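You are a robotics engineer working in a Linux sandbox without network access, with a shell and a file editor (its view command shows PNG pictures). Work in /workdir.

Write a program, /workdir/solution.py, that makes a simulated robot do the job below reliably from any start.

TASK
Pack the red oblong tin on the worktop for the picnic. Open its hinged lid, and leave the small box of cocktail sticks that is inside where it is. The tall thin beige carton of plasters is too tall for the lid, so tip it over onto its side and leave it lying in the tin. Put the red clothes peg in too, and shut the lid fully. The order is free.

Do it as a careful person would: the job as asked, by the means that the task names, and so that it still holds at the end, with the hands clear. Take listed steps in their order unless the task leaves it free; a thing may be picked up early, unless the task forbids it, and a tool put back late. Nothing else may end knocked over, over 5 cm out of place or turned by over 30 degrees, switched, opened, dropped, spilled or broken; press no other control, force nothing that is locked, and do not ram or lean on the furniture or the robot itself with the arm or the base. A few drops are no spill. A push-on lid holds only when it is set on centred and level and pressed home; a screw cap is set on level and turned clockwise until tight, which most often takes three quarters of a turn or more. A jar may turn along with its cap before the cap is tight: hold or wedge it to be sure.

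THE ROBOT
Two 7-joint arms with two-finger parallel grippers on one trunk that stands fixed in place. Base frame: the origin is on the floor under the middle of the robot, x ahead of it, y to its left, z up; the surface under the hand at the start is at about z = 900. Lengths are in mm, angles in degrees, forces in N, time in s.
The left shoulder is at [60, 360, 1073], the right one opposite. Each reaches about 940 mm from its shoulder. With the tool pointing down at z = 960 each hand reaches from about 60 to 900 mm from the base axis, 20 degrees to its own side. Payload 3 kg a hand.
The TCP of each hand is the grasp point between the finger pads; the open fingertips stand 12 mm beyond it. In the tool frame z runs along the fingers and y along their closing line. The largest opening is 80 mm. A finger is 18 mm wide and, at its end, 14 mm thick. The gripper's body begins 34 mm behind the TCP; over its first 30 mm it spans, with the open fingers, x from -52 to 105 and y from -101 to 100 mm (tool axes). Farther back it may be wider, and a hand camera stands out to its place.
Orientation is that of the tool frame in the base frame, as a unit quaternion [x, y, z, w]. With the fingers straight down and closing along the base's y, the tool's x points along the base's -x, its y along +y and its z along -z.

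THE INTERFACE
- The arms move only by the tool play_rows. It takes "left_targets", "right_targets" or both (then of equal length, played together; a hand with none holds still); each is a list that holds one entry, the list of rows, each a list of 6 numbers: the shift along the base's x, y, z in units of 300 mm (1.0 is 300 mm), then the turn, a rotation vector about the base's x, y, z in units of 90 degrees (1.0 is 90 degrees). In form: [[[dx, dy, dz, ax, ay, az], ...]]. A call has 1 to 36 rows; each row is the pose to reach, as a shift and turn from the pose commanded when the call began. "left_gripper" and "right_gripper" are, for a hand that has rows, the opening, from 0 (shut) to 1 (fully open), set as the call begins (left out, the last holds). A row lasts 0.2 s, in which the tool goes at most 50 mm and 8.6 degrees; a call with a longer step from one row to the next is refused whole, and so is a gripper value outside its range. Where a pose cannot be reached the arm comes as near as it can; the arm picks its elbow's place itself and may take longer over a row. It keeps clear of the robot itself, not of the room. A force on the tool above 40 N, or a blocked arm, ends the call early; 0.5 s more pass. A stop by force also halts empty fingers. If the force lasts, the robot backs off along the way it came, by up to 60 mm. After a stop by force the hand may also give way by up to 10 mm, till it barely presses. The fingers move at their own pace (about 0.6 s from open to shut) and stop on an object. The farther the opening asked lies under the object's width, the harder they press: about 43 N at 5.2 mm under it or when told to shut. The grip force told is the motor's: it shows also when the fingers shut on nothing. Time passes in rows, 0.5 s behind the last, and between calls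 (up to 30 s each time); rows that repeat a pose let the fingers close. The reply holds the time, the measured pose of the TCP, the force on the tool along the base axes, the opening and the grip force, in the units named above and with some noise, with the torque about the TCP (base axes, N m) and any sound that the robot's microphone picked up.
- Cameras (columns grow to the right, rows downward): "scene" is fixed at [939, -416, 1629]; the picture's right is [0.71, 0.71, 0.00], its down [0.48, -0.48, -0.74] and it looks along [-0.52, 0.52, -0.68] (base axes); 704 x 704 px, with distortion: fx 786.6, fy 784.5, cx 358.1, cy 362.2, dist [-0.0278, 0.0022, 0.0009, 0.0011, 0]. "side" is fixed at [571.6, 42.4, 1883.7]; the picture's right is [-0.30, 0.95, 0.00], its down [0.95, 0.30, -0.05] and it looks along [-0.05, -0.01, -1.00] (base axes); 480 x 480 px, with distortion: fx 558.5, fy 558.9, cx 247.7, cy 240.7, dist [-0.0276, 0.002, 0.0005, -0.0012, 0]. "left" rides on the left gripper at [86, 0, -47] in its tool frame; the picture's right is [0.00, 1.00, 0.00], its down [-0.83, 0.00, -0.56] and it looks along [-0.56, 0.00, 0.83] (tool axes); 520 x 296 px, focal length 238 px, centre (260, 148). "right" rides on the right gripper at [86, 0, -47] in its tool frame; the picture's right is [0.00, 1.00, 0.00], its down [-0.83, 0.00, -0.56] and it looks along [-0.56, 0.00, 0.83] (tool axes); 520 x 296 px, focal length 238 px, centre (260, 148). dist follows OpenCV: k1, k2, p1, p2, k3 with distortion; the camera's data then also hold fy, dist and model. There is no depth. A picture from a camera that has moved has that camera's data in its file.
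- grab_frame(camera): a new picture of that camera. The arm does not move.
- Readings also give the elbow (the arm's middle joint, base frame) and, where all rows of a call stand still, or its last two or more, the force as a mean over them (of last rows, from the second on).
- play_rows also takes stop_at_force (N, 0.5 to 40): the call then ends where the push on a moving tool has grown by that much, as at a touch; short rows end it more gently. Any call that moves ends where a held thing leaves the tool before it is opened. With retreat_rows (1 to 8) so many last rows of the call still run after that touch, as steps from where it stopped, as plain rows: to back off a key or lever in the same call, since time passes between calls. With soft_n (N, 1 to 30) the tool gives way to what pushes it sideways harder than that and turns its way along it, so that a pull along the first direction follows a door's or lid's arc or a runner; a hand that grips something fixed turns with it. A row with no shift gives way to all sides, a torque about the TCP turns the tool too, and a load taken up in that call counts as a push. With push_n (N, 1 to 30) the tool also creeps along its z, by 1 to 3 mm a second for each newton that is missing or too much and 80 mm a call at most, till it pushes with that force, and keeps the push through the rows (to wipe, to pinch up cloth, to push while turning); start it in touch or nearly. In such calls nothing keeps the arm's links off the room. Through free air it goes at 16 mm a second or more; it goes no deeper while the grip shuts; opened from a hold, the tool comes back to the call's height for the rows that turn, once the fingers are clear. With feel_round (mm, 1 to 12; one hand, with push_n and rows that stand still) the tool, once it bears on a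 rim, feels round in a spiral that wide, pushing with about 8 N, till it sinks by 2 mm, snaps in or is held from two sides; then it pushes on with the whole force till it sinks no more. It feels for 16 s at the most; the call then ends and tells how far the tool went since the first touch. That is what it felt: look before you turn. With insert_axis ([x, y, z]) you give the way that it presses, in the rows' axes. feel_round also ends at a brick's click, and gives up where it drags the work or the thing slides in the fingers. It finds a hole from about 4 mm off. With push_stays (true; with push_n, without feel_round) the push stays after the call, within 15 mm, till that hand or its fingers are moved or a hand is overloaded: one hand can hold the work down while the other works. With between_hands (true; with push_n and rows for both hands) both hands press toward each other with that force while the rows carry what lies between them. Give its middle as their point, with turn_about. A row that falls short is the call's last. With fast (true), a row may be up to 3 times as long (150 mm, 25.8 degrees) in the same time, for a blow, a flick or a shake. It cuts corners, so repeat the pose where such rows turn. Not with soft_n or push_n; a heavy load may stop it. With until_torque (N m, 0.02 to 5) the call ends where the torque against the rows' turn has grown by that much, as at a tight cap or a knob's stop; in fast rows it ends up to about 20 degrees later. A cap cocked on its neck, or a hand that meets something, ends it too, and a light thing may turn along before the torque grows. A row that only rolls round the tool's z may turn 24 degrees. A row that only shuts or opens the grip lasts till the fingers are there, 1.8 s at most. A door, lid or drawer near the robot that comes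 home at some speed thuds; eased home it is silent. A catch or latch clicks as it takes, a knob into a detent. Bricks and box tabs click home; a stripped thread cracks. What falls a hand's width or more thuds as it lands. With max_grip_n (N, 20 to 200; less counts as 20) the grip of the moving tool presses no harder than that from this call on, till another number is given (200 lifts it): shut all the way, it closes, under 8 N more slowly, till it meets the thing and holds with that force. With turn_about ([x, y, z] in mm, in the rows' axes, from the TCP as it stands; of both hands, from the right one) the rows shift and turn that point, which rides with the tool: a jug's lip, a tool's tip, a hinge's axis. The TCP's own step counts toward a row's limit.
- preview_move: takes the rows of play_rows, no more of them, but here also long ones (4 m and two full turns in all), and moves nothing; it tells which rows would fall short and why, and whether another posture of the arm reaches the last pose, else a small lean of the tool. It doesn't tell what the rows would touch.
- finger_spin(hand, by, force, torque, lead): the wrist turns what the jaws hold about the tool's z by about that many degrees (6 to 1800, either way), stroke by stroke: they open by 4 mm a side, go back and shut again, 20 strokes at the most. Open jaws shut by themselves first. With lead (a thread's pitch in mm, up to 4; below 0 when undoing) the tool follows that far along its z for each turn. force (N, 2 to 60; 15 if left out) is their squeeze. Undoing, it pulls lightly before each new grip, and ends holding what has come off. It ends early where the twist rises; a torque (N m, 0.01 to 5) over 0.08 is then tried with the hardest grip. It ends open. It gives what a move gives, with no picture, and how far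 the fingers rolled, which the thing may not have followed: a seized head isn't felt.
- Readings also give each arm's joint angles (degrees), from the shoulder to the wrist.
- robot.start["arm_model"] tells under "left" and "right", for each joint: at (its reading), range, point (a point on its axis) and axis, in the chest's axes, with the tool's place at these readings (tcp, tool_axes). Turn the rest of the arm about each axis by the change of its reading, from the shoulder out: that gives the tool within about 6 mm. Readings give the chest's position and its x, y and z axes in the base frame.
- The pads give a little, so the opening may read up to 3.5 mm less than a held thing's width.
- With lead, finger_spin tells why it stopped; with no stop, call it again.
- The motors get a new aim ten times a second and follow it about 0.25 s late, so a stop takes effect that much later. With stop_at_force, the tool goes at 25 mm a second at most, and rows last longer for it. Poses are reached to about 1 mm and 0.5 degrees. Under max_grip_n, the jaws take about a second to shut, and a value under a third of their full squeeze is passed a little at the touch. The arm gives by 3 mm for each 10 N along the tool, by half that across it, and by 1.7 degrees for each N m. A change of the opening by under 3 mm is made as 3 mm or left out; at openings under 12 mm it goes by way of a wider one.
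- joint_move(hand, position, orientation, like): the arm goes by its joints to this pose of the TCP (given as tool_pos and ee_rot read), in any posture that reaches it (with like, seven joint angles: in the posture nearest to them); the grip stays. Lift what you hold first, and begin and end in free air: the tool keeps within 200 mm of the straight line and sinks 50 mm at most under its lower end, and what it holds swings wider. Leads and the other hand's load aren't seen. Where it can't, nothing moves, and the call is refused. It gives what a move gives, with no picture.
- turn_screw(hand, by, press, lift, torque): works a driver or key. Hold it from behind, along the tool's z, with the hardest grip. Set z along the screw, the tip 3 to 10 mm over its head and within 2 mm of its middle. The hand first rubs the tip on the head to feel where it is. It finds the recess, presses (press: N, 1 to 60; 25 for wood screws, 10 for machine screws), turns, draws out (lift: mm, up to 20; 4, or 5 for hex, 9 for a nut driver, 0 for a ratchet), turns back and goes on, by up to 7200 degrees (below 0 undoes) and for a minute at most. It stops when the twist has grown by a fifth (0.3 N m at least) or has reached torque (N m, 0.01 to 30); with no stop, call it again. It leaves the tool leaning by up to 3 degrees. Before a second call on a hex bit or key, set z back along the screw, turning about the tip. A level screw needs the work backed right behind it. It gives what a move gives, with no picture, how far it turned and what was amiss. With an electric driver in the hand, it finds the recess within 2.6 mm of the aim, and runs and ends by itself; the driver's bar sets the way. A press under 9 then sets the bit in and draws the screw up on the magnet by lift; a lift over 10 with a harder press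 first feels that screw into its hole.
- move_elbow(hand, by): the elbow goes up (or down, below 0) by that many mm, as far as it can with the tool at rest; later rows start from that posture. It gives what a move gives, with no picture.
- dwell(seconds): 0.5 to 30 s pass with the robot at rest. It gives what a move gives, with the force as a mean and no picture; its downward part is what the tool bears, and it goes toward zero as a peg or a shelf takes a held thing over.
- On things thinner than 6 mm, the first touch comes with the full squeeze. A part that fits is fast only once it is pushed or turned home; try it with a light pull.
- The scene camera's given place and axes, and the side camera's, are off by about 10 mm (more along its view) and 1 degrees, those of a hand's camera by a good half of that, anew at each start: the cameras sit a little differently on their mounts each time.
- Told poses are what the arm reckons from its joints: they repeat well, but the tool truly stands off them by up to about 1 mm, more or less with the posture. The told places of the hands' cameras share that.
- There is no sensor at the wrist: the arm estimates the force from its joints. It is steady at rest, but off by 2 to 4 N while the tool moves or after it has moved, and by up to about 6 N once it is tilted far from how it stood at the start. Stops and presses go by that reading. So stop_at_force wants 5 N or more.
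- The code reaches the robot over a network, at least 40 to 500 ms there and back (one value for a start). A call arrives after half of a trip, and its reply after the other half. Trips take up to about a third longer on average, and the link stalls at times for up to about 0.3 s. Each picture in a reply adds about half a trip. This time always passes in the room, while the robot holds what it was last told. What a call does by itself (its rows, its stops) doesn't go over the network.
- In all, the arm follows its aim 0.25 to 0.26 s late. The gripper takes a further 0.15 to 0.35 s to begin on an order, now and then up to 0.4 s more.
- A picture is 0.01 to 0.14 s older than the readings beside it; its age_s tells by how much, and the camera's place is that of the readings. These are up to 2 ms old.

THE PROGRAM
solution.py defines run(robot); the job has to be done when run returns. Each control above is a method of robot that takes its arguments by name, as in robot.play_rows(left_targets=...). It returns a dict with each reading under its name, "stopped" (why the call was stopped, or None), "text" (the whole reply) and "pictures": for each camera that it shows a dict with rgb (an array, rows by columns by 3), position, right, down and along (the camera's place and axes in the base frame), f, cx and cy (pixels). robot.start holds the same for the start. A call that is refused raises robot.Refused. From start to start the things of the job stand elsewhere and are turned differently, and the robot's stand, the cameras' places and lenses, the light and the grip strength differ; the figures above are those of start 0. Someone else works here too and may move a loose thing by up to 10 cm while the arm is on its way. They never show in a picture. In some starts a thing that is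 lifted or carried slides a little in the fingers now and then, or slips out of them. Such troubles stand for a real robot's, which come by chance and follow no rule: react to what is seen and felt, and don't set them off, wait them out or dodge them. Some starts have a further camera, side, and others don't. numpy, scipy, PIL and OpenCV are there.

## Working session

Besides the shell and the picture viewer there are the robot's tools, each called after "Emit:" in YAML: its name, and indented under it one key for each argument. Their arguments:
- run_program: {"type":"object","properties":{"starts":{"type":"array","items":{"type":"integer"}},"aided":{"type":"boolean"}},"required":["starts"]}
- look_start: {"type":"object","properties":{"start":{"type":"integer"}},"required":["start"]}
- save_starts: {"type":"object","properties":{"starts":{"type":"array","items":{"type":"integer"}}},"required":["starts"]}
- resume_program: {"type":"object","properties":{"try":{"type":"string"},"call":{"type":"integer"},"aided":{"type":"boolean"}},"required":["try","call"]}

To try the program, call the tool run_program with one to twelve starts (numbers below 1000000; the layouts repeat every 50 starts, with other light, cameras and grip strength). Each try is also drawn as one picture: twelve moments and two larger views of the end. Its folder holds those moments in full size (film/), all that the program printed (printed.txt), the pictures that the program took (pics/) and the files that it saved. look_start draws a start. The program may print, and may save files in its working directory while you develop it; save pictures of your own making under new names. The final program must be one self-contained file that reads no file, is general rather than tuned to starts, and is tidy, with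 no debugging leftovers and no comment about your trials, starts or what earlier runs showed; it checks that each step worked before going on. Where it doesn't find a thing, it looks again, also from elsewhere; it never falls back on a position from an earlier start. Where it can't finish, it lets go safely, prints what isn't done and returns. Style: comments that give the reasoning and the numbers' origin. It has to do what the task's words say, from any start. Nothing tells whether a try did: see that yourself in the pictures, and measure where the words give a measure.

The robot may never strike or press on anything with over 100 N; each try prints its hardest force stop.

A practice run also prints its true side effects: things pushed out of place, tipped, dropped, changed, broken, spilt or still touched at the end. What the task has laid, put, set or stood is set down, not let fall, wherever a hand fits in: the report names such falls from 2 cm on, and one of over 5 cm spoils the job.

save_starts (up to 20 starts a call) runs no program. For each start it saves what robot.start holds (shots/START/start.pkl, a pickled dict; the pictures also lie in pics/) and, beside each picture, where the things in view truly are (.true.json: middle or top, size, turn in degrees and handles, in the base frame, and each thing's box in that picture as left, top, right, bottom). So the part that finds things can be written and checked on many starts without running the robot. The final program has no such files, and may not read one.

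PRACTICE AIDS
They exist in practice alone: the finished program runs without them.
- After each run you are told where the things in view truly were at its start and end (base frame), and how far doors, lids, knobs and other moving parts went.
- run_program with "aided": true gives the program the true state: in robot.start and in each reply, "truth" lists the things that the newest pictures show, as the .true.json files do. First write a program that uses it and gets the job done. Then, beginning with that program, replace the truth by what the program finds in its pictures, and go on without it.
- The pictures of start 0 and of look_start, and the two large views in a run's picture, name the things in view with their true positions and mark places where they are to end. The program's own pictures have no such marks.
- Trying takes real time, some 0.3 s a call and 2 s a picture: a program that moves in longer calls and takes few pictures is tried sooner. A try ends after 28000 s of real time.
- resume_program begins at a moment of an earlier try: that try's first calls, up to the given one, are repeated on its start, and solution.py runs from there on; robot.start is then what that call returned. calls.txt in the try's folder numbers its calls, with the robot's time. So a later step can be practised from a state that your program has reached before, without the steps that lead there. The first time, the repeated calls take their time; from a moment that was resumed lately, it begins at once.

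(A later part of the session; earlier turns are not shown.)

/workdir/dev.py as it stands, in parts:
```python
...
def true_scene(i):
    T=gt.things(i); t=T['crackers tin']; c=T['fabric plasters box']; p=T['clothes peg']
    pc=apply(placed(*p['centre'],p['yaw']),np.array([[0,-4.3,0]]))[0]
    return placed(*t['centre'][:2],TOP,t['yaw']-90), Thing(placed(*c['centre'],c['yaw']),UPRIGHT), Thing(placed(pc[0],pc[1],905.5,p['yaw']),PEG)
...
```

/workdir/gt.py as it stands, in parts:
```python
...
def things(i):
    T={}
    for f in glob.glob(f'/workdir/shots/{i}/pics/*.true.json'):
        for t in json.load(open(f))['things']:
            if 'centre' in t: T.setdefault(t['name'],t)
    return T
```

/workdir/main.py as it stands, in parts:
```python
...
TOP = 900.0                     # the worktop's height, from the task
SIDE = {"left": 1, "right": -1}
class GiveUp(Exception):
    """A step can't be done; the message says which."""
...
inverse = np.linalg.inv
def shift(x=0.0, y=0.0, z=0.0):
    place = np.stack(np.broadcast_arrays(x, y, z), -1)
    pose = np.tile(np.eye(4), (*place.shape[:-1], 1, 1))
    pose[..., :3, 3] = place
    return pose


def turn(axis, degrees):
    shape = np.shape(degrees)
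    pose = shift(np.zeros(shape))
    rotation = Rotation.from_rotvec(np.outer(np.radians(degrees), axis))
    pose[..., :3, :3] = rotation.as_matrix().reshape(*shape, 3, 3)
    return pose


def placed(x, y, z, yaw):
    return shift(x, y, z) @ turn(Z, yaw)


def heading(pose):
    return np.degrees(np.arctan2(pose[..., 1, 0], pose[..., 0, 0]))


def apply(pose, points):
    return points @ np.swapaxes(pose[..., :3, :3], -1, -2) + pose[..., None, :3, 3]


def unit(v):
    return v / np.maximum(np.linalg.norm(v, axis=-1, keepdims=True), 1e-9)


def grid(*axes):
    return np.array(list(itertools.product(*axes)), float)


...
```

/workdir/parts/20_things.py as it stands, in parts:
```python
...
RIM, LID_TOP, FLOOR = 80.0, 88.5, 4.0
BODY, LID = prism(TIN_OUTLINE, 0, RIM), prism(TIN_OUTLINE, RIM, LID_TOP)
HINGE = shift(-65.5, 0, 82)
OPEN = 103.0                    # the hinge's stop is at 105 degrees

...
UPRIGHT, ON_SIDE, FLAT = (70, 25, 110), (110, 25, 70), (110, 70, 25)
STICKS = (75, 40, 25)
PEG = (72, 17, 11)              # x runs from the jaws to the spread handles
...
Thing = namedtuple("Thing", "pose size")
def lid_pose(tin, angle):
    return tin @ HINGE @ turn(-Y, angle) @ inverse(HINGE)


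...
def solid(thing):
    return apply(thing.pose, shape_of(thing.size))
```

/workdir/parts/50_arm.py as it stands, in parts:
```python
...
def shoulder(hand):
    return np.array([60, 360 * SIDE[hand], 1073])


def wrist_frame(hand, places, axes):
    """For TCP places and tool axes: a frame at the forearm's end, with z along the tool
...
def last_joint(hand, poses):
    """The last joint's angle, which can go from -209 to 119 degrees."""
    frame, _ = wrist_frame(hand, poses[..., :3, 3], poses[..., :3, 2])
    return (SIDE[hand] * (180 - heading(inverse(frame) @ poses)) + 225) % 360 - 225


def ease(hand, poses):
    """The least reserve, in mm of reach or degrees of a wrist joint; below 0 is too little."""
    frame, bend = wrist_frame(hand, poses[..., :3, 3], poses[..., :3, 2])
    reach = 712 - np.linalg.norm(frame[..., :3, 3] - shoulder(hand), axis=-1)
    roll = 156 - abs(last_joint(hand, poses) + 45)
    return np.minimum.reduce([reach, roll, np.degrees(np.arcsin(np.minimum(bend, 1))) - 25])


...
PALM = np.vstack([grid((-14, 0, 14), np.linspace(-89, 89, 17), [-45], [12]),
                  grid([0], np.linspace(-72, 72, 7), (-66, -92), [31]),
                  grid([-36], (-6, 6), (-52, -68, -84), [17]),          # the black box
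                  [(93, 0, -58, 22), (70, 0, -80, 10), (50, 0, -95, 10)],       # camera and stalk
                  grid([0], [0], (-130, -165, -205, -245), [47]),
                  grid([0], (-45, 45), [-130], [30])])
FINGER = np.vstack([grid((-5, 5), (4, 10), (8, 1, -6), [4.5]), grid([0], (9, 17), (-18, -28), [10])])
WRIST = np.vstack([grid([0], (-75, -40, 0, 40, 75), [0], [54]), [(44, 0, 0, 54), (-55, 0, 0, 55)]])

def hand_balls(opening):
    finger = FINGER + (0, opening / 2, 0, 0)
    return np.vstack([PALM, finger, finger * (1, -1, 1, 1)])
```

View /workdir/my/a.png

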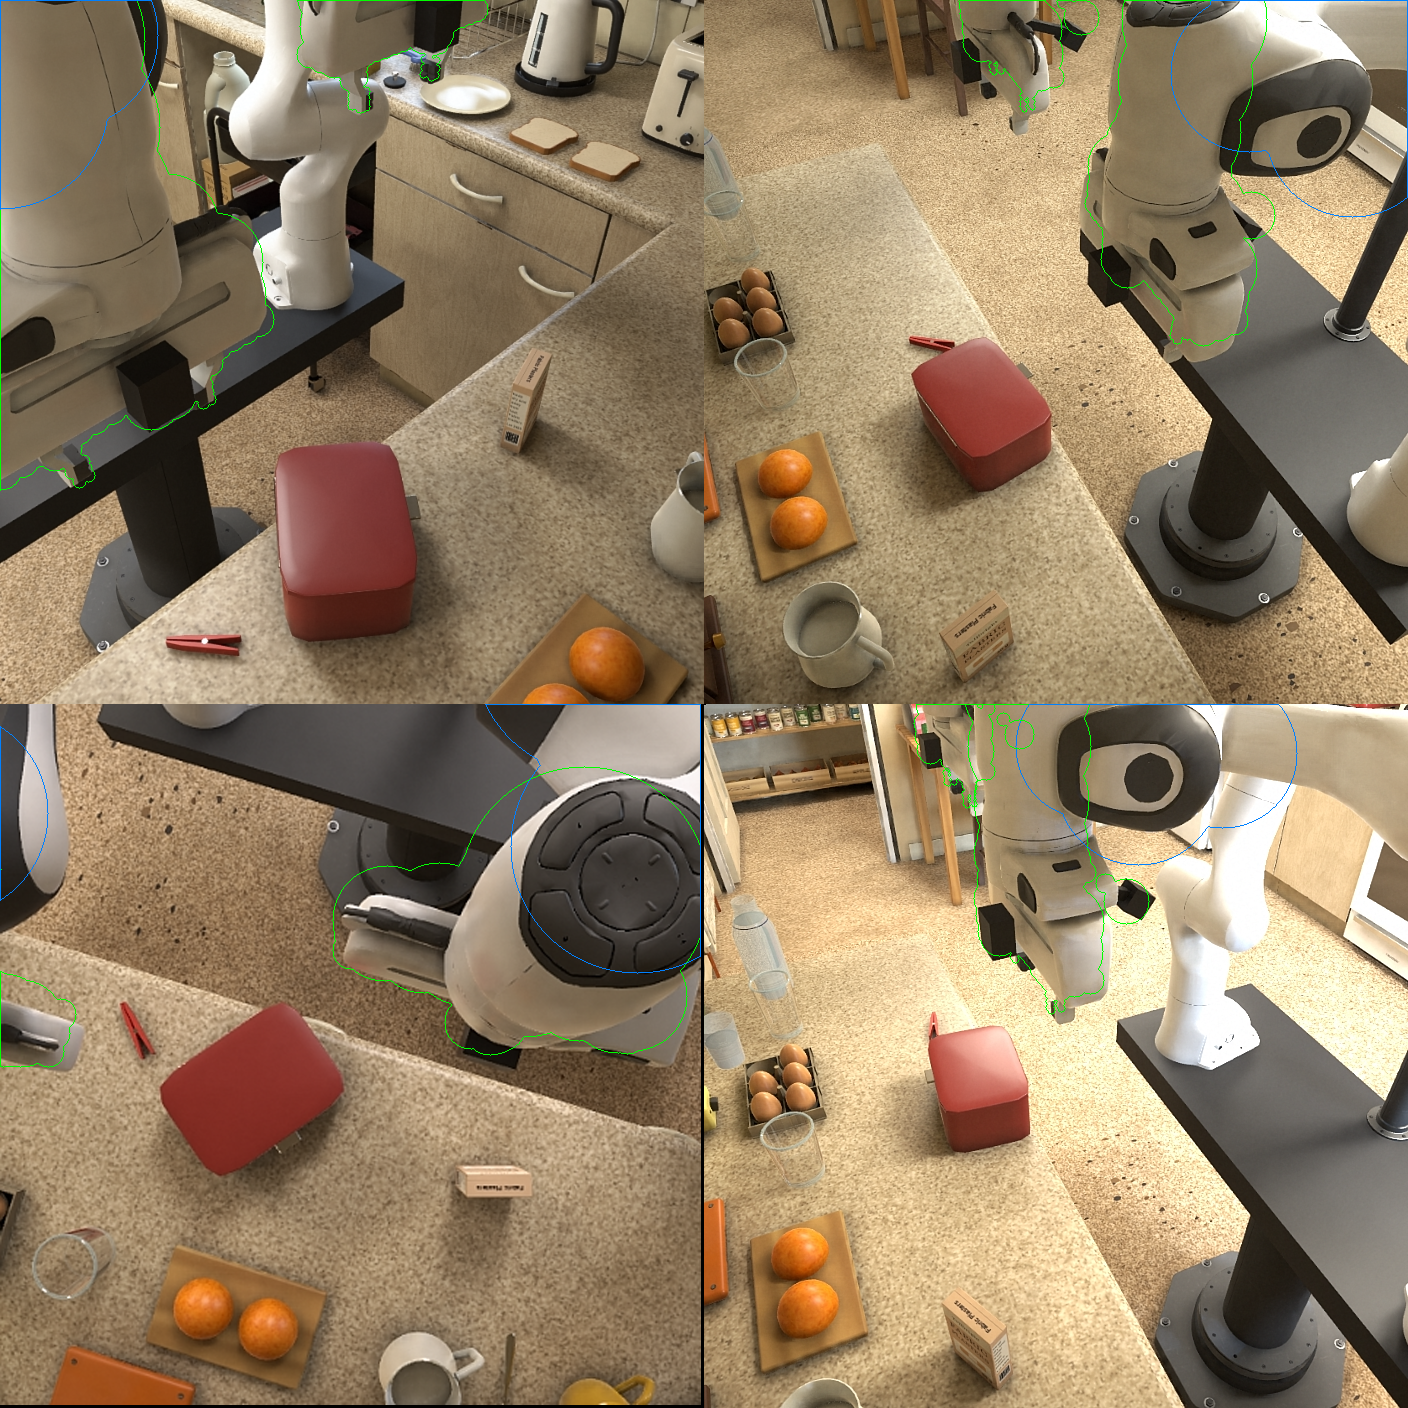

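```bash
cd /workdir && python3 - <<'E'
s=open('parts/50_arm.py').read()
s=s.replace("grid([0], (-45, 45), [-130], [30])","grid([0], (-62, 62), [-130], [32])")
s=s.replace('''def ease(hand, poses):
    """The least reserve, in mm of reach or degrees of a wrist joint; below 0 is too little."""
    frame, bend = wrist_frame(hand, poses[..., :3, 3], poses[..., :3, 2])
    reach = 712 - np.linalg.norm(frame[..., :3, 3] - shoulder(hand), axis=-1)
    roll = 156 - abs(last_joint(hand, poses) + 45)
    return np.minimum.reduce([reach, roll, np.degrees(np.arcsin(np.minimum(bend, 1))) - 25])
''','''def spare_reach(hand, frame):
    return 712 - np.linalg.norm(frame[..., :3, 3] - shoulder(hand), axis=-1)


def ease(hand, poses):
    """The least reserve, in mm of reach or degrees of a wrist joint; below 0 is too little."""
    frame, bend = wrist_frame(hand, poses[..., :3, 3], poses[..., :3, 2])
    roll = 156 - abs(last_joint(hand, poses) + 45)
    return np.minimum.reduce([spare_reach(hand, frame), roll, np.degrees(np.arcsin(np.minimum(bend, 1))) - 25])


def leaning(lean, flip=0):
    """A tool that points down, its body leaning toward +x; unflipped, the camera is on -x."""
    return turn(Y, np.add(lean, 180)) @ turn(Z, flip)
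''')
i=s.index('def hand_balls')
s=s[:i]+'''def hand_balls(opening):
    finger = FINGER + (0, opening / 2, 0, 0)
    return np.vstack([PALM, finger, finger * (1, -1, 1, 1)])


def thing_balls(thing):
    """Balls of 5 mm that fill a thing's box, close enough for no wall to pass between."""
    points = grid(*[np.linspace(5 - s / 2, s / 2 - 5, int(s / 15) + 2) for s in thing.size])
    return np.pad(apply(thing.pose, points), ((0, 0), (0, 1)), constant_values=5)


def gap(centres, radii, boxes):
    """The least distance from a set of balls to the boxes, for each of a stack of sets."""
    least = np.inf
    for pose, size in boxes:
        out = abs((centres - pose[:3, 3]) @ pose[:3, :3]) - np.divide(size, 2)
        outside = np.maximum(out, 0)
        distance = np.sqrt(np.einsum("...i,...i", outside, outside)) + np.minimum(out.max(-1), 0)
        least = np.minimum(least, (distance - radii).min(-1))
    return least


def clearance(hand, poses, balls, boxes):
    frame, _ = wrist_frame(hand, poses[..., :3, 3], poses[..., :3, 2])
    centres = np.concatenate([apply(poses, balls[:, :3]), apply(frame, WRIST[:, :3])], -2)
    return gap(centres, np.r_[balls[:, 3], WRIST[:, 3]], boxes)


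def line(a, b, mm=20.0, degrees=4.0):
    """Poses on the straight way from a (left out) to b."""
    move = b[:3, 3] - a[:3, 3]
    spin = Rotation.from_matrix(b[:3, :3] @ a[:3, :3].T).as_rotvec(degrees=True)
    count = int(max(np.linalg.norm(move) / mm, np.linalg.norm(spin) / degrees)) + 1
    share = np.arange(1, count + 1)[:, None] / count
    poses = shift(*(a[:3, 3] + share * move).T)
    poses[:, :3, :3] = Rotation.from_rotvec(share * spin, degrees=True).as_matrix() @ a[:3, :3]
    return poses


def sweep(hand, a, b, height, bow):
    """Three legs from a to b: up to a height, across on a way that bows out sideways, down.

    The last joint turns evenly on the way across, so it never meets its stops, and
    places out of reach are drawn in toward the shoulder."""
    def poses(places, share):
        axes = unit(a[:3, 2] + share * (b[:3, 2] - a[:3, 2]))
        beyond = np.maximum(-spare_reach(hand, wrist_frame(hand, places, axes)[0]), 0)[:, None]
        places = places - 1.15 * beyond * unit((places - shoulder(hand)) * (1, 1, 0))
        made = wrist_frame(hand, places, axes)[0] @ turn(Z, 180 - SIDE[hand] * (first + share[:, 0] * (last - first)))
        made[:, :3, 3] = places
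        return made

    def shares(count):
        return np.linspace(0, 1, int(count) + 2)[:, None]

    first, last = last_joint(hand, a), last_joint(hand, b)
    start, end = a[:3, 3], b[:3, 3]
    up, over = (np.maximum(p, (-np.inf, -np.inf, height)) for p in (start, end))
    tilt = np.degrees(np.arccos(np.clip(a[:3, 2] @ b[:3, 2], -1, 1)))
    rise, fall = shares((up - start)[2] / 20), shares((over - end)[2] / 20)
    run = shares(max(np.hypot(np.linalg.norm(over - up), 2.5 * bow) / 20, np.hypot(last - first, tilt) / 4))
    aside = bow * np.sin(np.pi * run) * unit(np.cross(Z, over - up))
    return (poses(start + rise * (up - start), 0 * rise), poses(up + run * (over - up) + aside, run),
            poses(over + fall * (end - over), 0 * fall + 1))


def route(hand, a, b, balls, boxes, heights, over_x=-np.inf):
    """The lowest and straightest clear sweep from a to b that stays beyond over_x, or None.

    Across, it keeps 12 mm from everything; up and down may be as tight as the ends are."""
    tight = np.minimum(clearance(hand, np.array([a, b]), balls, boxes) - 1, 1.5)
    over_x = min(over_x, a[0, 3] - 5, b[0, 3] - 5)
    for height, bow in sorted(grid(heights, (0, 70, -70, 140, -140)), key=lambda c: c[0] + 0.5 * abs(c[1])):
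        legs = sweep(hand, a, b, height, bow)
        if legs[1][:, 0, 3].min() >= over_x and all(
                ease(hand, legs[i][1:]).min() > -6 and clearance(hand, legs[i], balls, boxes).min() > need
                for i, need in ((1, 12), (0, tight[0]), (2, tight[1]))):
            return legs
    return None


'''
open('parts/50_arm.py','w').write(s)
E
cat > parts/60_plan.py <<'E'
# ---------------------------------------------------------------- planning

class Scene(namedtuple("Scene", "front back tin angle things")):
    """What is known: the free strip of worktop, the tin, its lid's angle, the loose things."""

    def without(self, *names):
        return self._replace(things={n: t for n, t in self.things.items() if n not in names})

    def having(self, name, thing):
        return self._replace(things={**self.things, name: thing})

    def tin_solids(self):
        return [apply(self.tin, BODY), apply(lid_pose(self.tin, self.angle), LID)]

    def in_tin(self, thing):
        x, y, _ = (inverse(self.tin) @ thing.pose)[:3, 3]
        return abs(x) < 65 and abs(y) < 90

    def tin_boxes(self):
        lid = lid_pose(self.tin, self.angle)
        boxes = [(lid @ shift(z=(RIM + LID_TOP) / 2), (130, 180, LID_TOP - RIM)), (lid @ shift(71, 0, 84), TAB)]
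        for s in (-1, 1):
            boxes += [(self.tin @ shift(64 * s, 0, RIM / 2), (2, 180, RIM)),
                      (self.tin @ shift(0, 88.5 * s, RIM / 2), (130, 3, RIM))]
        return boxes

    def boxes(self):
        """All that is in the way. The back row has clear glasses, which pictures hardly show, so it
        counts as a block as high as its jug, with mugs' handles before it and taller things behind."""
        room = [(shift(700, 0, TOP - 100), (2000, 3000, 200)),
                (shift(self.back + 285, 0, TOP), (600, 3000, 224)),
                (shift(self.back + 410, 0, TOP), (600, 3000, 640))]
        return room + self.tin_boxes() + list(self.things.values())


# reach and hold are the tool's pose in the thing's frame before and after the fingers shut.
Grasp = namedtuple("Grasp", "reach hold opening width cost")
Move = namedtuple("Move", "hand grasp goal")
STAND_OFF = shift(z=-70)        # from there, what the fingers aim at is in the picture's middle
PLAY = 10.0                     # the fingers open by this much to let go


def carton_grasps(size, tipping):
    """15 mm inside the top. For tipping, at a corner and leaning, so as to stay
    above the worktop through a quarter turn."""
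    z = max(size[2] / 2 - 15, 19 - size[2] / 2)
    ways = (grid([size[0] / 2 - 15], (30, 45, 60), (0, 180), (0, 180)) if tipping else
            grid((0, 18, -18, 36, -36), (0, 10, -10, 20, -20), (0, 180), [0]))
    poses = turn(Z, ways[:, 3]) @ shift(ways[:, 0], 0, z) @ leaning(ways[:, 1], ways[:, 2])
    costs = abs(ways[:, 1] - 45) / 3 if tipping else abs(ways[:, 0]) / 4 + abs(ways[:, 1]) / 2
    return [Grasp(p, p, min(size[1] + 35, 80), size[1], c) for p, c in zip(poses, costs)]


def low_grip(x, lean, flip):
    """A grip on the peg with the fingertips' lowest corner 1.5 mm over the worktop."""
    height = 1.5 + 12 * np.cos(np.radians(lean)) + 9 * abs(np.sin(np.radians(lean)))
    return shift(x, 0, height - PEG[2] / 2) @ leaning(lean, flip)


def peg_grasps(packing):
    """The palm is longer than the tin, so the fingertips stay 35 mm above its floor. For
    packing, the peg is thus taken by its jaws with the tool leaning, and then hangs down.
    Where room is short it may be taken askew (it turns as the fingers shut) or end to end."""
    if packing:
        return [Grasp(low_grip(-28, -lean, 180), low_grip(-28, -lean, 180), 36, 10, 0) for lean in (31, 26, 20)]
    grasps = []
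    for lean, flip in grid((0, 20, -20), (0, 180)):
        grip, lengthwise = low_grip(0, lean, flip), turn(Z, 90) @ low_grip(0, lean, flip)
        grasps += [Grasp(shift(-8) @ turn(Z, askew) @ grip, shift(-8) @ grip, 40 + 0.6 * abs(askew), 13,
                         abs(lean) / 4 + abs(askew) / 2) for askew in (0, 25, -25, 50, -50)]
        grasps.append(Grasp(lengthwise, lengthwise, 80, PEG[0], 60 + abs(lean) / 4))
    return grasps


def packing_goals(scene, name):
    """Poses in the tin and their costs. The open lid leaves the palm room only along the
    hinge, so both things lie across the tin: the carton at the end away from the sticks,
    the peg between the two, its far end on the floor so that it has under 2 cm to sink."""
    sticks = scene.things.get("sticks")
    side = np.sign((inverse(scene.tin) @ sticks.pose)[1, 3]) if sticks else 0
    if name == "carton":
        return scene.tin @ placed(0, -35 * side, FLOOR + ON_SIDE[2] / 2, np.array([0, 180])), np.zeros(2)
    x, y, hang = grid((14, 24), side * np.array([22, 14, 28]), (31, 36, 42, 48)).T
    z = FLOOR + PEG[0] / 2 * np.sin(np.radians(hang)) + PEG[2] / 2 * np.cos(np.radians(hang))
    return scene.tin @ shift(x, y, z) @ turn(Y, hang), 2 * (hang - 31) + abs(y - 22 * side) / 2


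def lowering(scene, goal, size):
    """How far a thing comes straight down onto its goal: from 15 mm above worktop or rim."""
    thing = Thing(goal, size)
    return 15 + (TOP + RIM - solid(thing)[:, 2].min() if scene.in_tin(thing) else 5)


def moves(scene, name, grasps, goals, goal_costs):
    """All ways to take a thing and put it at one of the goals as far as both ends go, best first."""
    thing, others = scene.things[name], scene.without(name).boxes()
    rises = shift(z=np.array([0, 0.25, 0.5, 0.75, 1]) * lowering(scene, goals[0], thing.size))
    backs = shift(z=np.linspace(0, STAND_OFF[2, 3], 5))
    found = []
    for hand, grasp in itertools.product(SIDE, grasps):
        taking = thing.pose @ grasp.reach @ backs
        spare = min(ease(hand, taking).min(), ease(hand, shift(z=20) @ taking[0]))
        room = clearance(hand, taking, hand_balls(grasp.opening), others[1:]).min() if spare > 0 else 0
        if room < 3 or clearance(hand, taking[0], hand_balls(grasp.opening), [others[0], thing]) < 1:
            continue
        tools = (goals @ grasp.hold)[:, None]
        putting = np.concatenate([rises @ tools, tools @ backs[1:]], 1)
        spares = np.minimum(ease(hand, putting).min(1), spare)
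        balls = hand_balls(grasp.width + PLAY)
        for i in np.flatnonzero(spares > 0):
            rooms = clearance(hand, putting[i], balls, others[1:])
            if rooms.min() > 2 and clearance(hand, putting[i, 0], balls, others[:1]) > 1:
                cost = max(25 - spares[i], 0) + 2 * max(15 - room, 0) + 2 * max(10 - rooms[1:].min(), 0)
                found.append((cost + grasp.cost + goal_costs[i], Move(hand, grasp, goals[i])))
    return [move for _, move in sorted(found, key=lambda f: f[0])]


def carrying(scene, name, hand, start, held, goal, highest):
    """A route for a held thing to above its goal. What slips out shouldn't fall far or
    off the worktop, so it goes as low as it can, and never beyond the front edge."""
    balls = np.vstack([hand_balls(held.size[1]), thing_balls(held)])
    end = shift(z=lowering(scene, goal, held.size)) @ goal @ inverse(held.pose)
    heights = np.arange(min(start[2, 3], end[2, 3]), highest, 25)
    return route(hand, start, end, balls, scene.without(name).boxes(), heights, scene.front + 30)


def whole_way(scene, name, move, highest):
    """The tool's poses through a move, or None if the thing can't be carried there."""
    hand, grasp, goal = move
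    thing = scene.things[name]
    taken = thing.pose @ grasp.reach
    legs = carrying(scene, name, hand, shift(z=20) @ taken, Thing(inverse(grasp.hold), thing.size), goal, highest)
    if legs is None:
        return None
    return [taken @ STAND_OFF, taken, *legs[1][::4], legs[2][-1], goal @ grasp.hold, goal @ grasp.hold @ STAND_OFF]


def first_sound(scene, name, candidates, highest, reachable):
    """The first move whose whole way works. Alike moves fail alike, so two a hand are tried."""
    for hand in dict.fromkeys(move.hand for move in candidates):
        for move in [m for m in candidates if m.hand == hand][:2]:
            way = whole_way(scene, name, move, highest)
            if way and reachable(hand, way):
                return move
    return None


def plan_packing(scene, name, highest, reachable=lambda hand, way: True):
    """A move that puts a thing into the tin, once that is open and the carton is in."""
    size = scene.things[name].size
    if size not in (ON_SIDE, PEG):
        return None
    if scene.angle < 60:
        scene = scene._replace(angle=OPEN).without(*["carton"] * (name == "peg"))
    grasps = peg_grasps(True) if size == PEG else carton_grasps(size, False)
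    return first_sound(scene, name, moves(scene, name, grasps, *packing_goals(scene, name)), highest, reachable)


def free_spots(scene, name):
    """Places on the worktop with room round them, those on the way to the tin first."""
    spots = grid(np.arange(scene.front + 75, scene.back - 70, 45), np.arange(-480, 481, 40), [TOP + 10])
    spots = spots[gap(spots[:, None], 0, scene.without(name).boxes()[1:]) > 70]
    spots = spots[[not scene.in_tin(Thing(shift(*spot), None)) for spot in spots]]
    length = sum(k * np.linalg.norm((spots - p[:3, 3])[:, :2], axis=1)
                 for k, p in ((1, scene.things[name].pose), (1.3, scene.tin)))
    return spots[np.argsort(length + np.maximum(scene.front + 120 - spots[:, 0], 0))]


def plan_setting_out(scene, name, highest, reachable):
    """A move on the worktop after which a thing can be packed: it tips the carton onto
    its narrow side (a flat one first onto its end), turns a thing or hands it over."""
    size = scene.things[name].size
    tipping = size in (UPRIGHT, FLAT)
    grasps = peg_grasps(False) if size == PEG else carton_grasps(size, tipping)
    after = size[::-1] if tipping else size
    others = scene.without(name).boxes()[1:]
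    for x, y, _ in free_spots(scene, name):
        rests = placed(x, y, TOP + after[2] / 2, np.arange(0, 360, 22.5))
        rests = rests[gap(apply(rests, thing_balls(Thing(np.eye(4), after))[:, :3]), 5, others) > 35]
        packs = [size == FLAT or plan_packing(scene.having(name, Thing(rest, after)), name, highest) for rest in rests]
        rests = rests[[bool(pack) for pack in packs]]
        if len(rests) == 0:
            continue
        candidates = []
        for end in (0, 180) if tipping else (0,):
            # Tipping brings the grasped side to the top.
            mine = [g for g in grasps if not tipping or (g.hold[0, 3] < 0) == bool(end)]
            goals = rests @ turn(Y, -90 * tipping) @ turn(Z, end)
            turned = np.linalg.norm(goals[:, :3, 1] - scene.things[name].pose[:3, 1], axis=1)
            candidates += moves(scene, name, mine, goals, 10 * turned)
        move = first_sound(scene, name, candidates, highest, reachable)
        if move:
            return move
    return None


def lid_way(tin, lean, flip, start, end):
    """The tool's poses as it leads the tab from one angle to another, 3 degrees a row.

    The tab juts 12 mm from the lid's edge, 130.5 mm from the hinge. The fingers pinch
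    its sides 6 mm from their tips and keep 2.5 mm off that edge: when the lid is down
    with their 9 mm of half width, when it is up with their tips."""
    angles = np.linspace(start, end, int(abs(end - start) / 3) + 2)
    grips = lid_pose(tin, angles) @ shift(76.5 - 3 * angles / OPEN, 0, 84)
    tools = tin @ leaning(lean, flip) @ shift(z=np.full(len(angles), -6))
    tools[:, :3, 3] += grips[:, :3, 3] - tin[:3, 3]
    return tools


def plan_lid(scene, end, reachable):
    """The hand, lean and flip with which to turn the lid to an angle."""
    found = []
    others = scene.boxes()[:3] + list(scene.things.values())
    for hand, (lean, flip) in itertools.product(SIDE, grid((-20, -10, 0, 10, 20, 30), (0, 180))):
        way = lid_way(scene.tin, lean, flip, scene.angle, end)
        way = np.concatenate([way[:1] @ STAND_OFF, way[::4], way[-1:], way[-1:] @ shift(z=-25)])
        spare, room = ease(hand, way).min(), clearance(hand, way, hand_balls(45), others).min()
        over_lid = gap(apply(way[[1, -2]], PALM[:, :3]), PALM[:, 3], scene._replace(angle=0).tin_boxes()).min()
        if spare > 0 and min(room, over_lid) > 5 and np.ptp(last_joint(hand, way)) < 90:
            found.append((max(30 - spare, 0) + max(20 - min(room, over_lid), 0) + abs(lean + 5) / 2, hand, lean, flip, way))
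    for _, hand, lean, flip, way in sorted(found, key=lambda f: f[0]):
        if reachable(hand, way):
            return hand, lean, flip
    raise GiveUp("neither hand reaches the lid's tab")


E
sed -i 's/^HINGE = shift(-65.5, 0, 82)/HINGE = shift(-65.5, 0, 82)\nTAB = (12, 28, 4)/' parts/20_things.py
cat > t5.py <<'E'
from dev import *
def scene_of(i):
    tin,c,p=true_scene(i); T=gt.things(i)
    far=tin[0,3]; 
    xs=[t['centre'][0]-o for n,o in (('juice glass',840),('fruit board',860),('milk jug',840),('egg tray',850),('teaspoon',850),('orange half',860)) for t in [T.get(n)] if t]
    d=np.median(xs) if xs else 0
    return Scene(512+d,800+d,tin,0.,{'carton':c,'peg':p})
ok=lambda h,w:True
def desc(m):
    if m is None: return 'NONE'
    t=m.goal@m.grasp.hold; return '%s c%.0f (%.0f %.0f) lean%.0f'%(m.hand[0],m.grasp.cost,*m.goal[:2,3],np.degrees(np.arccos(-t[2,2])))
def top(sc,n,m): return max(p[2,3] for p in whole_way(sc,n,m,1250)[2:-2])
if __name__=='__main__':
  for i in map(int,sys.argv[1:]):
    try: sc=scene_of(i)
    except KeyError as e: print(i,'no truth',e); continue
    t0=time.time(); out='%d tin(%.0f %.0f %.0f)'%(i,*sc.tin[:2,3],heading(sc.tin))
    for n in('carton','peg'):
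        for hi in (1110,1230):
            if plan_packing(sc,n,hi): break
            m=plan_setting_out(sc,n,hi,ok)
            if m:
                out+=' | set %s %s z%.0f'%(n,desc(m),top(sc,n,m)); sz=sc.things[n].size
                if sz==UPRIGHT:
                    y=m.goal[:3,1]; sc=sc.having(n,Thing(placed(*m.goal[:3,3],np.degrees(np.arctan2(y[1],y[0]))-90),ON_SIDE))
                else: sc=sc.having(n,Thing(m.goal,sz))
                break
        else: out+=' | SET %s FAILS'%n
    try: out+=' | lid %s %d %d'%plan_lid(sc,OPEN,ok)
    except GiveUp: out+=' | LID FAILS'
    for sd in (1,-1):
        s2=sc._replace(angle=OPEN).having('sticks',Thing(sc.tin@shift(0,64*sd,16.5),STICKS))
        for n in('carton','peg'):
            m=plan_packing(s2,n,1230); out+=' | %s'%n[0]+(' %s c%.0f l%.0f z%.0f'%(m.hand[0],m.grasp.cost if n=='carton' else np.degrees(np.arccos(m.goal[2,2])),np.degrees(np.arccos(min(1,-(m.goal@m.grasp.hold)[2,2]))),top(s2,n,m)) if m else ' NONE')
            if m: s2=s2.having(n,Thing(m.goal,s2.things[n].size))
    print(out,'%.0fs'%(time.time()-t0),flush=True)
E
export OMP_NUM_THREADS=1; timeout 500 python3 t5.py 0 1 2 3 4 5
```

```text
0 tin(595 -84 52) | set carton l c0 (632 80) lean45 z1025 | set peg r c5 (632 -280) lean20 z961 | lid left 0 180 | c l c0 l0 z1050 | p r c36 l10 z1111 | c l c0 l0 z1050 | p NONE 6s
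1 tin(703 23 -175) | SET carton FAILS | set peg r c5 (677 -160) lean20 z1036 | lid left 20 0 | c NONE | p r c31 l0 z1042 | c NONE | p r c31 l0 z1042 335s
```

```bash
cd /workdir && cat > t4.py <<'E'
from t5 import *
sc=scene_of(1); c=sc.things['carton']; print(sc.front,sc.back,c.pose[:3,3],heading(c.pose),sc.things['peg'].pose[:3,3])
others=sc.without('carton').boxes(); backs=shift(z=np.linspace(0,-70,5))
for g in carton_grasps(UPRIGHT,True):
    t=c.pose@g.reach@backs
    print(g.reach[:3,2],g.reach[:3,0],ease('left',t).min().round(),[round(clearance('left',t,hand_balls(60),[b]).min()) for b in others[:3]],round(clearance('left',t,hand_balls(60),others[3:]).min()),clearance('left',t[0],hand_balls(60),[c]).round(1))
E
python3 t4.py
```

```text
512 800 [697. 380. 955.] -98.00000000000001 [ 741.47 -248.04  905.5 ]
[-0.5   0.   -0.87] [-0.87  0.    0.5 ] 34.0 [81, 5, 117] 165 13.1
[ 0.5  -0.   -0.87] [ 0.87 -0.    0.5 ] 46.0 [81, 3, 97] 235 13.1
[-0.5   0.   -0.87] [ 0.87  0.   -0.5 ] -1.0 [77, 5, 117] 105 13.1
[ 0.5  -0.   -0.87] [-0.87 -0.   -0.5 ] 46.0 [77, 3, 97] 264 13.1
[-0.71  0.   -0.71] [-0.71  0.    0.71] 41.0 [81, -2, 119] 129 11.8
[ 0.71 -0.   -0.71] [ 0.71 -0.    0.71] 55.0 [81, -7, 92] 263 11.8
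[-0.71  0.   -0.71] [ 0.71  0.   -0.71] -13.0 [48, -2, 119] 77 11.8
[ 0.71 -0.   -0.71] [-0.71 -0.   -0.71] 55.0 [48, -7, 92] 263 11.8
[-0.87  0.   -0.5 ] [-0.5   0.    0.87] 50.0 [73, -3, 120] 84 13.1
[ 0.87 -0.   -0.5 ] [ 0.5  -0.    0.87] 47.0 [73, -19, 88] 263 13.1
[-0.87  0.   -0.5 ] [ 0.5   0.   -0.87] -22.0 [21, -3, 120] 71 13.1
[ 0.87 -0.   -0.5 ] [-0.5  -0.   -0.87] 47.0 [21, -19, 88] 263 13.1
```

```bash
cd /workdir && python3 - <<'E'
s=open('parts/60_plan.py').read()
i=s.index('def moves('); j=s.index('def carrying(')
s=s[:i]+'''def end_costs(scene, name, hand, grasp, poses, taking):
    """How awkward it is to take a thing from, or put it at, each pose; inf where it can't be done."""
    worktop, *others = scene.without(name).boxes()
    tools = (poses @ (grasp.reach if taking else grasp.hold))[:, None]
    rises = shift(z=np.linspace(0, lowering(scene, poses[0], scene.things[name].size), 4))
    ways = np.concatenate([rises @ tools, tools @ shift(z=np.linspace(0, STAND_OFF[2, 3], 4)[1:])], 1)
    spare = ease(hand, ways).min(1)
    costs, near = np.full(len(poses), np.inf), spare > 0
    if near.any():
        balls = hand_balls(grasp.opening if taking else grasp.width + PLAY)
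        rooms = clearance(hand, ways[near], balls, others)
        fits = (rooms.min(1) > 2) & (clearance(hand, ways[near, 0], balls, [worktop]) > 1)
        costs[near] = np.where(fits, np.maximum(25 - spare[near], 0) + 2 * np.maximum(12 - rooms[:, 1:].min(1), 0), np.inf)
    return costs


'''+s[j:]
i=s.index('def first_sound('); j=s.index('def lid_way(')
s=s[:i]+'''def best_first(offers, count):
    """The cheapest possible few of each hand's (cost, move, ...); alike moves fail alike."""
    offers = sorted((o for o in offers if o[0] < np.inf), key=lambda o: o[0])
    return sorted((o for hand in SIDE for o in [o for o in offers if o[1].hand == hand][:count]), key=lambda o: o[0])


def when_packing(scene, name):
    """The scene as it will be when a thing goes in: the lid open, the carton before the peg."""
    return scene if scene.angle > 60 else scene._replace(angle=OPEN).without(*["carton"] * (name == "peg"))


def packing_ends(scene, name):
    """For each hand and grasp that can put the thing into the tin, the best goal."""
    goals, goal_costs = packing_goals(scene, name)
    offers = []
    for hand, grasp in itertools.product(SIDE, peg_grasps(True) if name == "peg" else carton_grasps(ON_SIDE, False)):
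        costs = goal_costs + grasp.cost + end_costs(scene, name, hand, grasp, goals, False)
        offers += [(costs[i], Move(hand, grasp, goals[i])) for i in np.argsort(costs)[:1 if name == "peg" else 2]]
    return best_first(offers, 10)


def plan_packing(scene, name, highest, reachable):
    """A move that takes a thing from where it is into the tin, or None."""
    scene = when_packing(scene, name)
    pose, size = scene.things[name]
    if size in (ON_SIDE, PEG):
        offers = [(cost + end_costs(scene, name, move.hand, move.grasp, pose[None], True)[0], move)
                  for cost, move in packing_ends(scene, name)]
        for _, move in best_first(offers, 2):
            way = whole_way(scene, name, move, highest)
            if way and reachable(move.hand, way):
                return move
    return None


def free_spots(scene, name):
    """Places on the worktop with room round them, those on the way to the tin first."""
    spots = grid(np.arange(scene.front + 75, scene.back - 70, 45), np.arange(-480, 481, 40), [TOP + 10])
    spots = spots[gap(spots[:, None], 0, scene.without(name).boxes()[1:]) > 65]
    length = sum(k * np.linalg.norm((spots - p[:3, 3])[:, :2], axis=1)
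                 for k, p in ((1, scene.things[name].pose), (1.3, scene.tin)))
    return spots[np.argsort(length + np.maximum(scene.front + 120 - spots[:, 0], 0))]


def plan_setting_out(scene, name, highest, reachable):
    """A move on the worktop after which a thing can be packed, or None. It tips the carton
    onto its narrow side (a flat one first onto its end), turns a thing or hands it over."""
    pose, size = scene.things[name]
    tipping = size in (UPRIGHT, FLAT)
    after = size[::-1] if tipping else size
    takes = best_first([(grasp.cost + end_costs(scene, name, hand, grasp, pose[None], True)[0], Move(hand, grasp, None))
                        for grasp in (peg_grasps(False) if size == PEG else carton_grasps(size, tipping))
                        for hand in SIDE], 8)
    later = when_packing(scene, name).having(name, Thing(pose, after))
    packs = packing_ends(later, name) if size != FLAT else [(0, Move(take.hand, None, None)) for _, take in takes[:1]]
    tried = 0
    for x, y, _ in free_spots(scene, name) if takes and packs else ():
        rests = placed(x, y, TOP + after[2] / 2, np.arange(0, 360, 22.5))
        room = gap(apply(rests, thing_balls(Thing(np.eye(4), after))[:, :3]), 5, scene.without(name).boxes()[1:])
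        onward = np.array([cost + (end_costs(later, name, pack.hand, pack.grasp, rests, True) if pack.grasp else 0 * room)
                           for cost, pack in packs]) + np.where(room > 35, 0, np.inf)
        offers = []
        for cost, (hand, grasp, _) in takes if onward.min() < np.inf else ():
            # Tipping brings the grasped side to the top.
            goals = rests @ turn(Y, -90) @ turn(Z, 180 * (grasp.hold[0, 3] < 0)) if tipping else rests
            costs = (cost + onward.min(0) + 10 * np.linalg.norm(goals[:, :3, 1] - pose[:3, 1], axis=1)
                     + end_costs(scene, name, hand, grasp, goals, False))
            i = np.argmin(costs)
            offers.append((costs[i], Move(hand, grasp, goals[i]), Thing(rests[i], after), packs[np.argmin(onward[:, i])][1]))
        for _, move, rest, pack in best_first(offers, 1):
            way = whole_way(scene, name, move, highest)
            if way and (size == FLAT or whole_way(later.having(name, rest), name, pack, highest)) and reachable(move.hand, way):
                return move
            tried += 1
        if tried > 40:
            break
    return None


'''+s[j:]
s=s.replace('''        """All that is in the way. The back row has clear glasses, which pictures hardly show, so it
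        counts as a block as high as its jug, with mugs' handles before it and taller things behind."""
        room = [(shift(700, 0, TOP - 100), (2000, 3000, 200)),
                (shift(self.back + 285, 0, TOP), (600, 3000, 224)),
                (shift(self.back + 410, 0, TOP), (600, 3000, 640))]
        return room + self.tin_boxes() + list(self.things.values())
''','''        """All that is in the way, the worktop first."""
        return self.room_boxes() + self.tin_boxes() + list(self.things.values())
''').replace('''    def tin_boxes(self):''','''    def room_boxes(self):
        """The back row has clear glasses, which pictures hardly show, so it counts as steps
        all along: the mugs' handles, then the height of the jug, then the appliances."""
        steps = [(shift(self.back + x + 300, 0, TOP), (600, 3000, 2 * z)) for x, z in ((-20, 88), (5, 111), (110, 320))]
        return [(shift(700, 0, TOP - 100), (2000, 3000, 200)), *steps]

    def tin_boxes(self):''').replace("scene.boxes()[:3] + list","scene.room_boxes() + list")
open('parts/60_plan.py','w').write(s)
s=open('t5.py').read().replace("plan_packing(sc,n,hi)","plan_packing(sc,n,hi,ok)").replace("plan_packing(s2,n,1230)","plan_packing(s2,n,1230,ok)")
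open('t5.py','w').write(s)
E
sed -i 's/^OPEN = 103.0 /OPEN = 104.0 /' parts/20_things.py
export OMP_NUM_THREADS=1; python3 -c "import dev"; (timeout 550 python3 t5.py $(seq 0 2 39) > my/p0.txt 2>&1 & sleep 2; timeout 550 python3 t5.py $(seq 1 2 39) > my/p1.txt 2>&1; wait); sort -n my/p0.txt my/p1.txt
```

```text
0 tin(595 -84 52) | set carton l c0 (632 80) lean45 z1025 | set peg r c5 (632 -280) lean20 z961 | lid left 0 180 | c l c0 l0 z1050 | p r c36 l10 z1086 | c l c0 l0 z1050 | p NONE 2s
1 tin(703 23 -175) | set carton l c5 (677 200) lean60 z1015 | set peg r c18 (677 -160) lean20 z1036 | lid left 20 180 | c l c0 l0 z1050 | p r c31 l0 z1042 | c l c0 l0 z1050 | p r c31 l5 z1042 2s
2 tin(626 -14 -96) | set carton l c5 (677 -280) lean60 z1100 | set peg r c18 (632 -160) lean20 z986 | lid left -10 0 | c r c0 l0 z1050 | p r c31 l0 z1061 | c r c0 l0 z1050 | p r c31 l0 z1061 12s
3 tin(698 -178 67) | SET carton FAILS | SET peg FAILS | lid right 0 0 | c NONE | p NONE | c NONE | p NONE 0s
4 tin(566 -116 -164) | set carton l c0 (677 120) lean45 z1025 | lid right -10 180 | c l c0 l0 z1100 | p r c31 l0 z1042 | c l c0 l0 z1100 | p r c31 l0 z1086 5s
5 tin(590 23 -171) | set carton l c5 (587 200) lean30 z1050 | lid left 0 0 | c r c4 l0 z1100 | p r c31 l0 z1086 | c r c4 l0 z1125 | p r c31 l0 z1086 3s
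6 tin(707 175 -84) | SET carton FAILS | SET peg FAILS | lid left 0 0 | c NONE | p NONE | c NONE | p NONE 1s
7 tin(656 -20 77) | set carton r c0 (677 160) lean45 z1015 | SET peg FAILS | lid right -10 0 | c l c0 l0 z1050 | p NONE | c l c0 l0 z1050 | p NONE 2s
8 tin(628 70 -146) | set carton l c0 (632 280) lean45 z1025 | SET peg FAILS | lid left 0 0 | c l c0 l0 z1050 | p NONE | c l c0 l0 z1075 | p NONE 3s
9 tin(562 -197 -6) | set carton l c5 (632 -40) lean60 z1015 | lid right 0 0 | c r c5 l10 z1050 | p r c36 l10 z1046 | c r c5 l10 z1050 | p r c36 l10 z1046 2s
10 tin(682 -53 15) | set carton l c5 (632 120) lean60 z1015 | SET peg FAILS | lid right -10 0 | c NONE | p NONE | c l c0 l0 z1075 | p NONE 2s
11 tin(597 67 7) | set carton l c5 (677 240) lean60 z1025 | set peg r c30 (632 -120) lean20 z961 | lid left 0 0 | c l c9 l0 z1050 | p r c36 l5 z1061 | c l c5 l10 z1050 | p r c36 l10 z1046 2s
12 tin(576 58 -176) | set carton l c0 (677 240) lean45 z1025 | lid left 0 0 | c l c0 l0 z1050 | p r c31 l0 z1086 | c l c0 l0 z1125 | p r c31 l0 z1086 3s
13 tin(593 -261 172) | set carton l c5 (632 -80) lean60 z1015 | set peg r c18 (632 -480) lean20 z936 | lid right -10 0 | c r c0 l0 z1050 | p r c31 l0 z1061 | c r c0 l0 z1100 | p r c31 l0 z1111 2s
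14 tin(627 34 36) | set carton l c0 (677 200) lean45 z1100 | lid left 0 0 | c l c5 l10 z1050 | p r c36 l10 z1111 | c l c0 l0 z1050 | p r c36 l10 z1046 3s
15 tin(614 -118 -85) | set carton r c5 (632 -280) lean60 z1075 | SET peg FAILS | lid right -10 180 | c r c0 l0 z1050 | p NONE | c r c0 l0 z1050 | p NONE 8s
16 tin(682 -39 -122) | set carton l c0 (632 160) lean45 z1015 | SET peg FAILS | lid right 20 180 | c l c0 l0 z1100 | p NONE | c l c4 l0 z1100 | p NONE 4s
17 tin(660 -53 -86) | set carton l c5 (677 -200) lean30 z1075 | set peg l c30 (632 120) lean20 z1036 | lid left -10 0 | c r c0 l0 z1050 | p r c42 l11 z1161 | c r c0 l0 z1050 | p r c31 l0 z1161 10s
18 tin(659 58 172) | set carton l c0 (677 240) lean45 z1050 | lid left 10 0 | c l c0 l0 z1050 | p r c31 l5 z1042 | c l c0 l0 z1050 | p r c36 l16 z1045 2s
19 tin(670 -54 -101) | set carton l c0 (632 -280) lean45 z1100 | lid left -10 0 | c r c0 l0 z1050 | p r c42 l11 z1050 | c r c4 l0 z1050 | p r c31 l0 z1042 9s
20 tin(663 69 -18) | set carton l c5 (632 240) lean30 z1015 | set peg r c5 (677 -120) lean20 z961 | lid left -10 0 | c l c5 l10 z1100 | p NONE | c l c14 l10 z1075 | p l c36 l10 z1046 2s
21 tin(577 46 -173) | set carton r c5 (632 280) lean60 z1015 | lid left 0 0 | c l c0 l0 z1175 | p r c31 l0 z1042 | c l c0 l0 z1100 | p r c31 l0 z1042 4s
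22 tin(653 -20 -122) | set carton l c5 (587 160) lean30 z1075 | SET peg FAILS | lid left 0 0 | c l c14 l10 z1175 | p NONE | c l c14 l10 z1100 | p NONE 4s
23 tin(673 104 -55) | set carton l c0 (632 -80) lean45 z1100 | SET peg FAILS | lid left -10 0 | c r c0 l0 z1050 | p NONE | c NONE | p NONE 3s
24 tin(703 33 22) | SET carton FAILS | SET peg FAILS | LID FAILS | c NONE | p NONE | c NONE | p NONE 1s
25 tin(651 38 127) | SET carton FAILS | set peg r c5 (677 -200) lean20 z936 | lid right 20 0 | c NONE | p r c31 l0 z1086 | c NONE | p r c31 l0 z1111 13s
26 tin(566 9 -180) | SET carton FAILS | set peg r c5 (632 -200) lean20 z936 | lid right 0 0 | c NONE | p r c31 l0 z1042 | c NONE | p r c31 l0 z1111 10s
27 tin(639 128 -88) | set carton l c0 (632 -40) lean45 z1125 | set peg r c5 (677 -120) lean20 z936 | lid left 0 0 | c r c0 l0 z1050 | p r c31 l5 z1042 | c l c14 l10 z1050 | p r c31 l5 z1042 7s
28 tin(605 62 145) | set carton l c5 (632 240) lean30 z1025 | set peg l c5 (677 -200) lean20 z936 | lid right 10 0 | c l c0 l0 z1050 | p l c31 l0 z1086 | c l c0 l0 z1050 | p l c31 l0 z1161 5s
29 tin(621 44 -131) | set carton l c0 (677 -160) lean45 z1125 | set peg r c65 (632 -280) lean20 z1011 | lid left -10 0 | c r c0 l0 z1050 | p r c31 l0 z1042 | c r c0 l0 z1050 | p r c31 l0 z1042 9s
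30 tin(668 -67 -11) | set carton l c0 (677 120) lean45 z1025 | SET peg FAILS | lid right -10 0 | c NONE | p NONE | c l c10 l10 z1050 | p NONE 2s
31 tin(565 -141 -91) | set carton l c5 (632 80) lean30 z1025 | set peg r c5 (632 -320) lean20 z936 | lid left -10 0 | c r c10 l10 z1200 | p r c31 l0 z1042 | c r c10 l10 z1200 | p r c31 l0 z1042 12s
32 tin(629 -94 -161) | set carton r c5 (632 80) lean60 z1025 | set peg r c5 (677 -280) lean20 z1011 | lid right 0 0 | c l c0 l0 z1050 | p r c31 l0 z1042 | c r c0 l0 z1050 | p r c31 l0 z1042 3s
33 tin(603 -65 47) | set carton l c5 (677 80) lean60 z1025 | lid left -10 180 | c l c0 l0 z1050 | p r c36 l10 z1046 | c l c0 l0 z1050 | p r c36 l10 z1086 2s
34 tin(676 -96 -125) | set carton l c5 (632 120) lean30 z1025 | lid right 10 180 | c r c0 l0 z1100 | p r c36 l5 z1046 | c r c0 l0 z1100 | p r c31 l0 z1042 3s
35 tin(620 -89 -122) | set carton l c5 (632 80) lean60 z1025 | lid left 0 0 | c l c9 l0 z1200 | p r c31 l0 z1042 | c l c9 l0 z1200 | p r c31 l0 z1042 15s
36 tin(661 74 -2) | set carton l c5 (632 240) lean30 z1015 | SET peg FAILS | lid left 0 0 | c l c10 l10 z1050 | p NONE | c l c10 l10 z1050 | p NONE 2s
37 tin(594 -114 132) | set carton l c0 (677 40) lean45 z1025 | set peg r c30 (587 120) lean20 z1036 | lid right -10 0 | c l c0 l0 z1050 | p l c31 l0 z1042 | c l c0 l0 z1050 | p l c31 l0 z1042 3s
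38 tin(689 12 19) | set carton l c0 (587 160) lean45 z1025 | SET peg FAILS | LID FAILS | c NONE | p NONE | c l c0 l0 z1050 | p NONE 1s
39 tin(637 -119 82) | set carton l c5 (632 40) lean30 z1025 | SET peg FAILS | lid right 0 0 | c l c10 l20 z1050 | p NONE | c l c0 l0 z1050 | p NONE 1s
```

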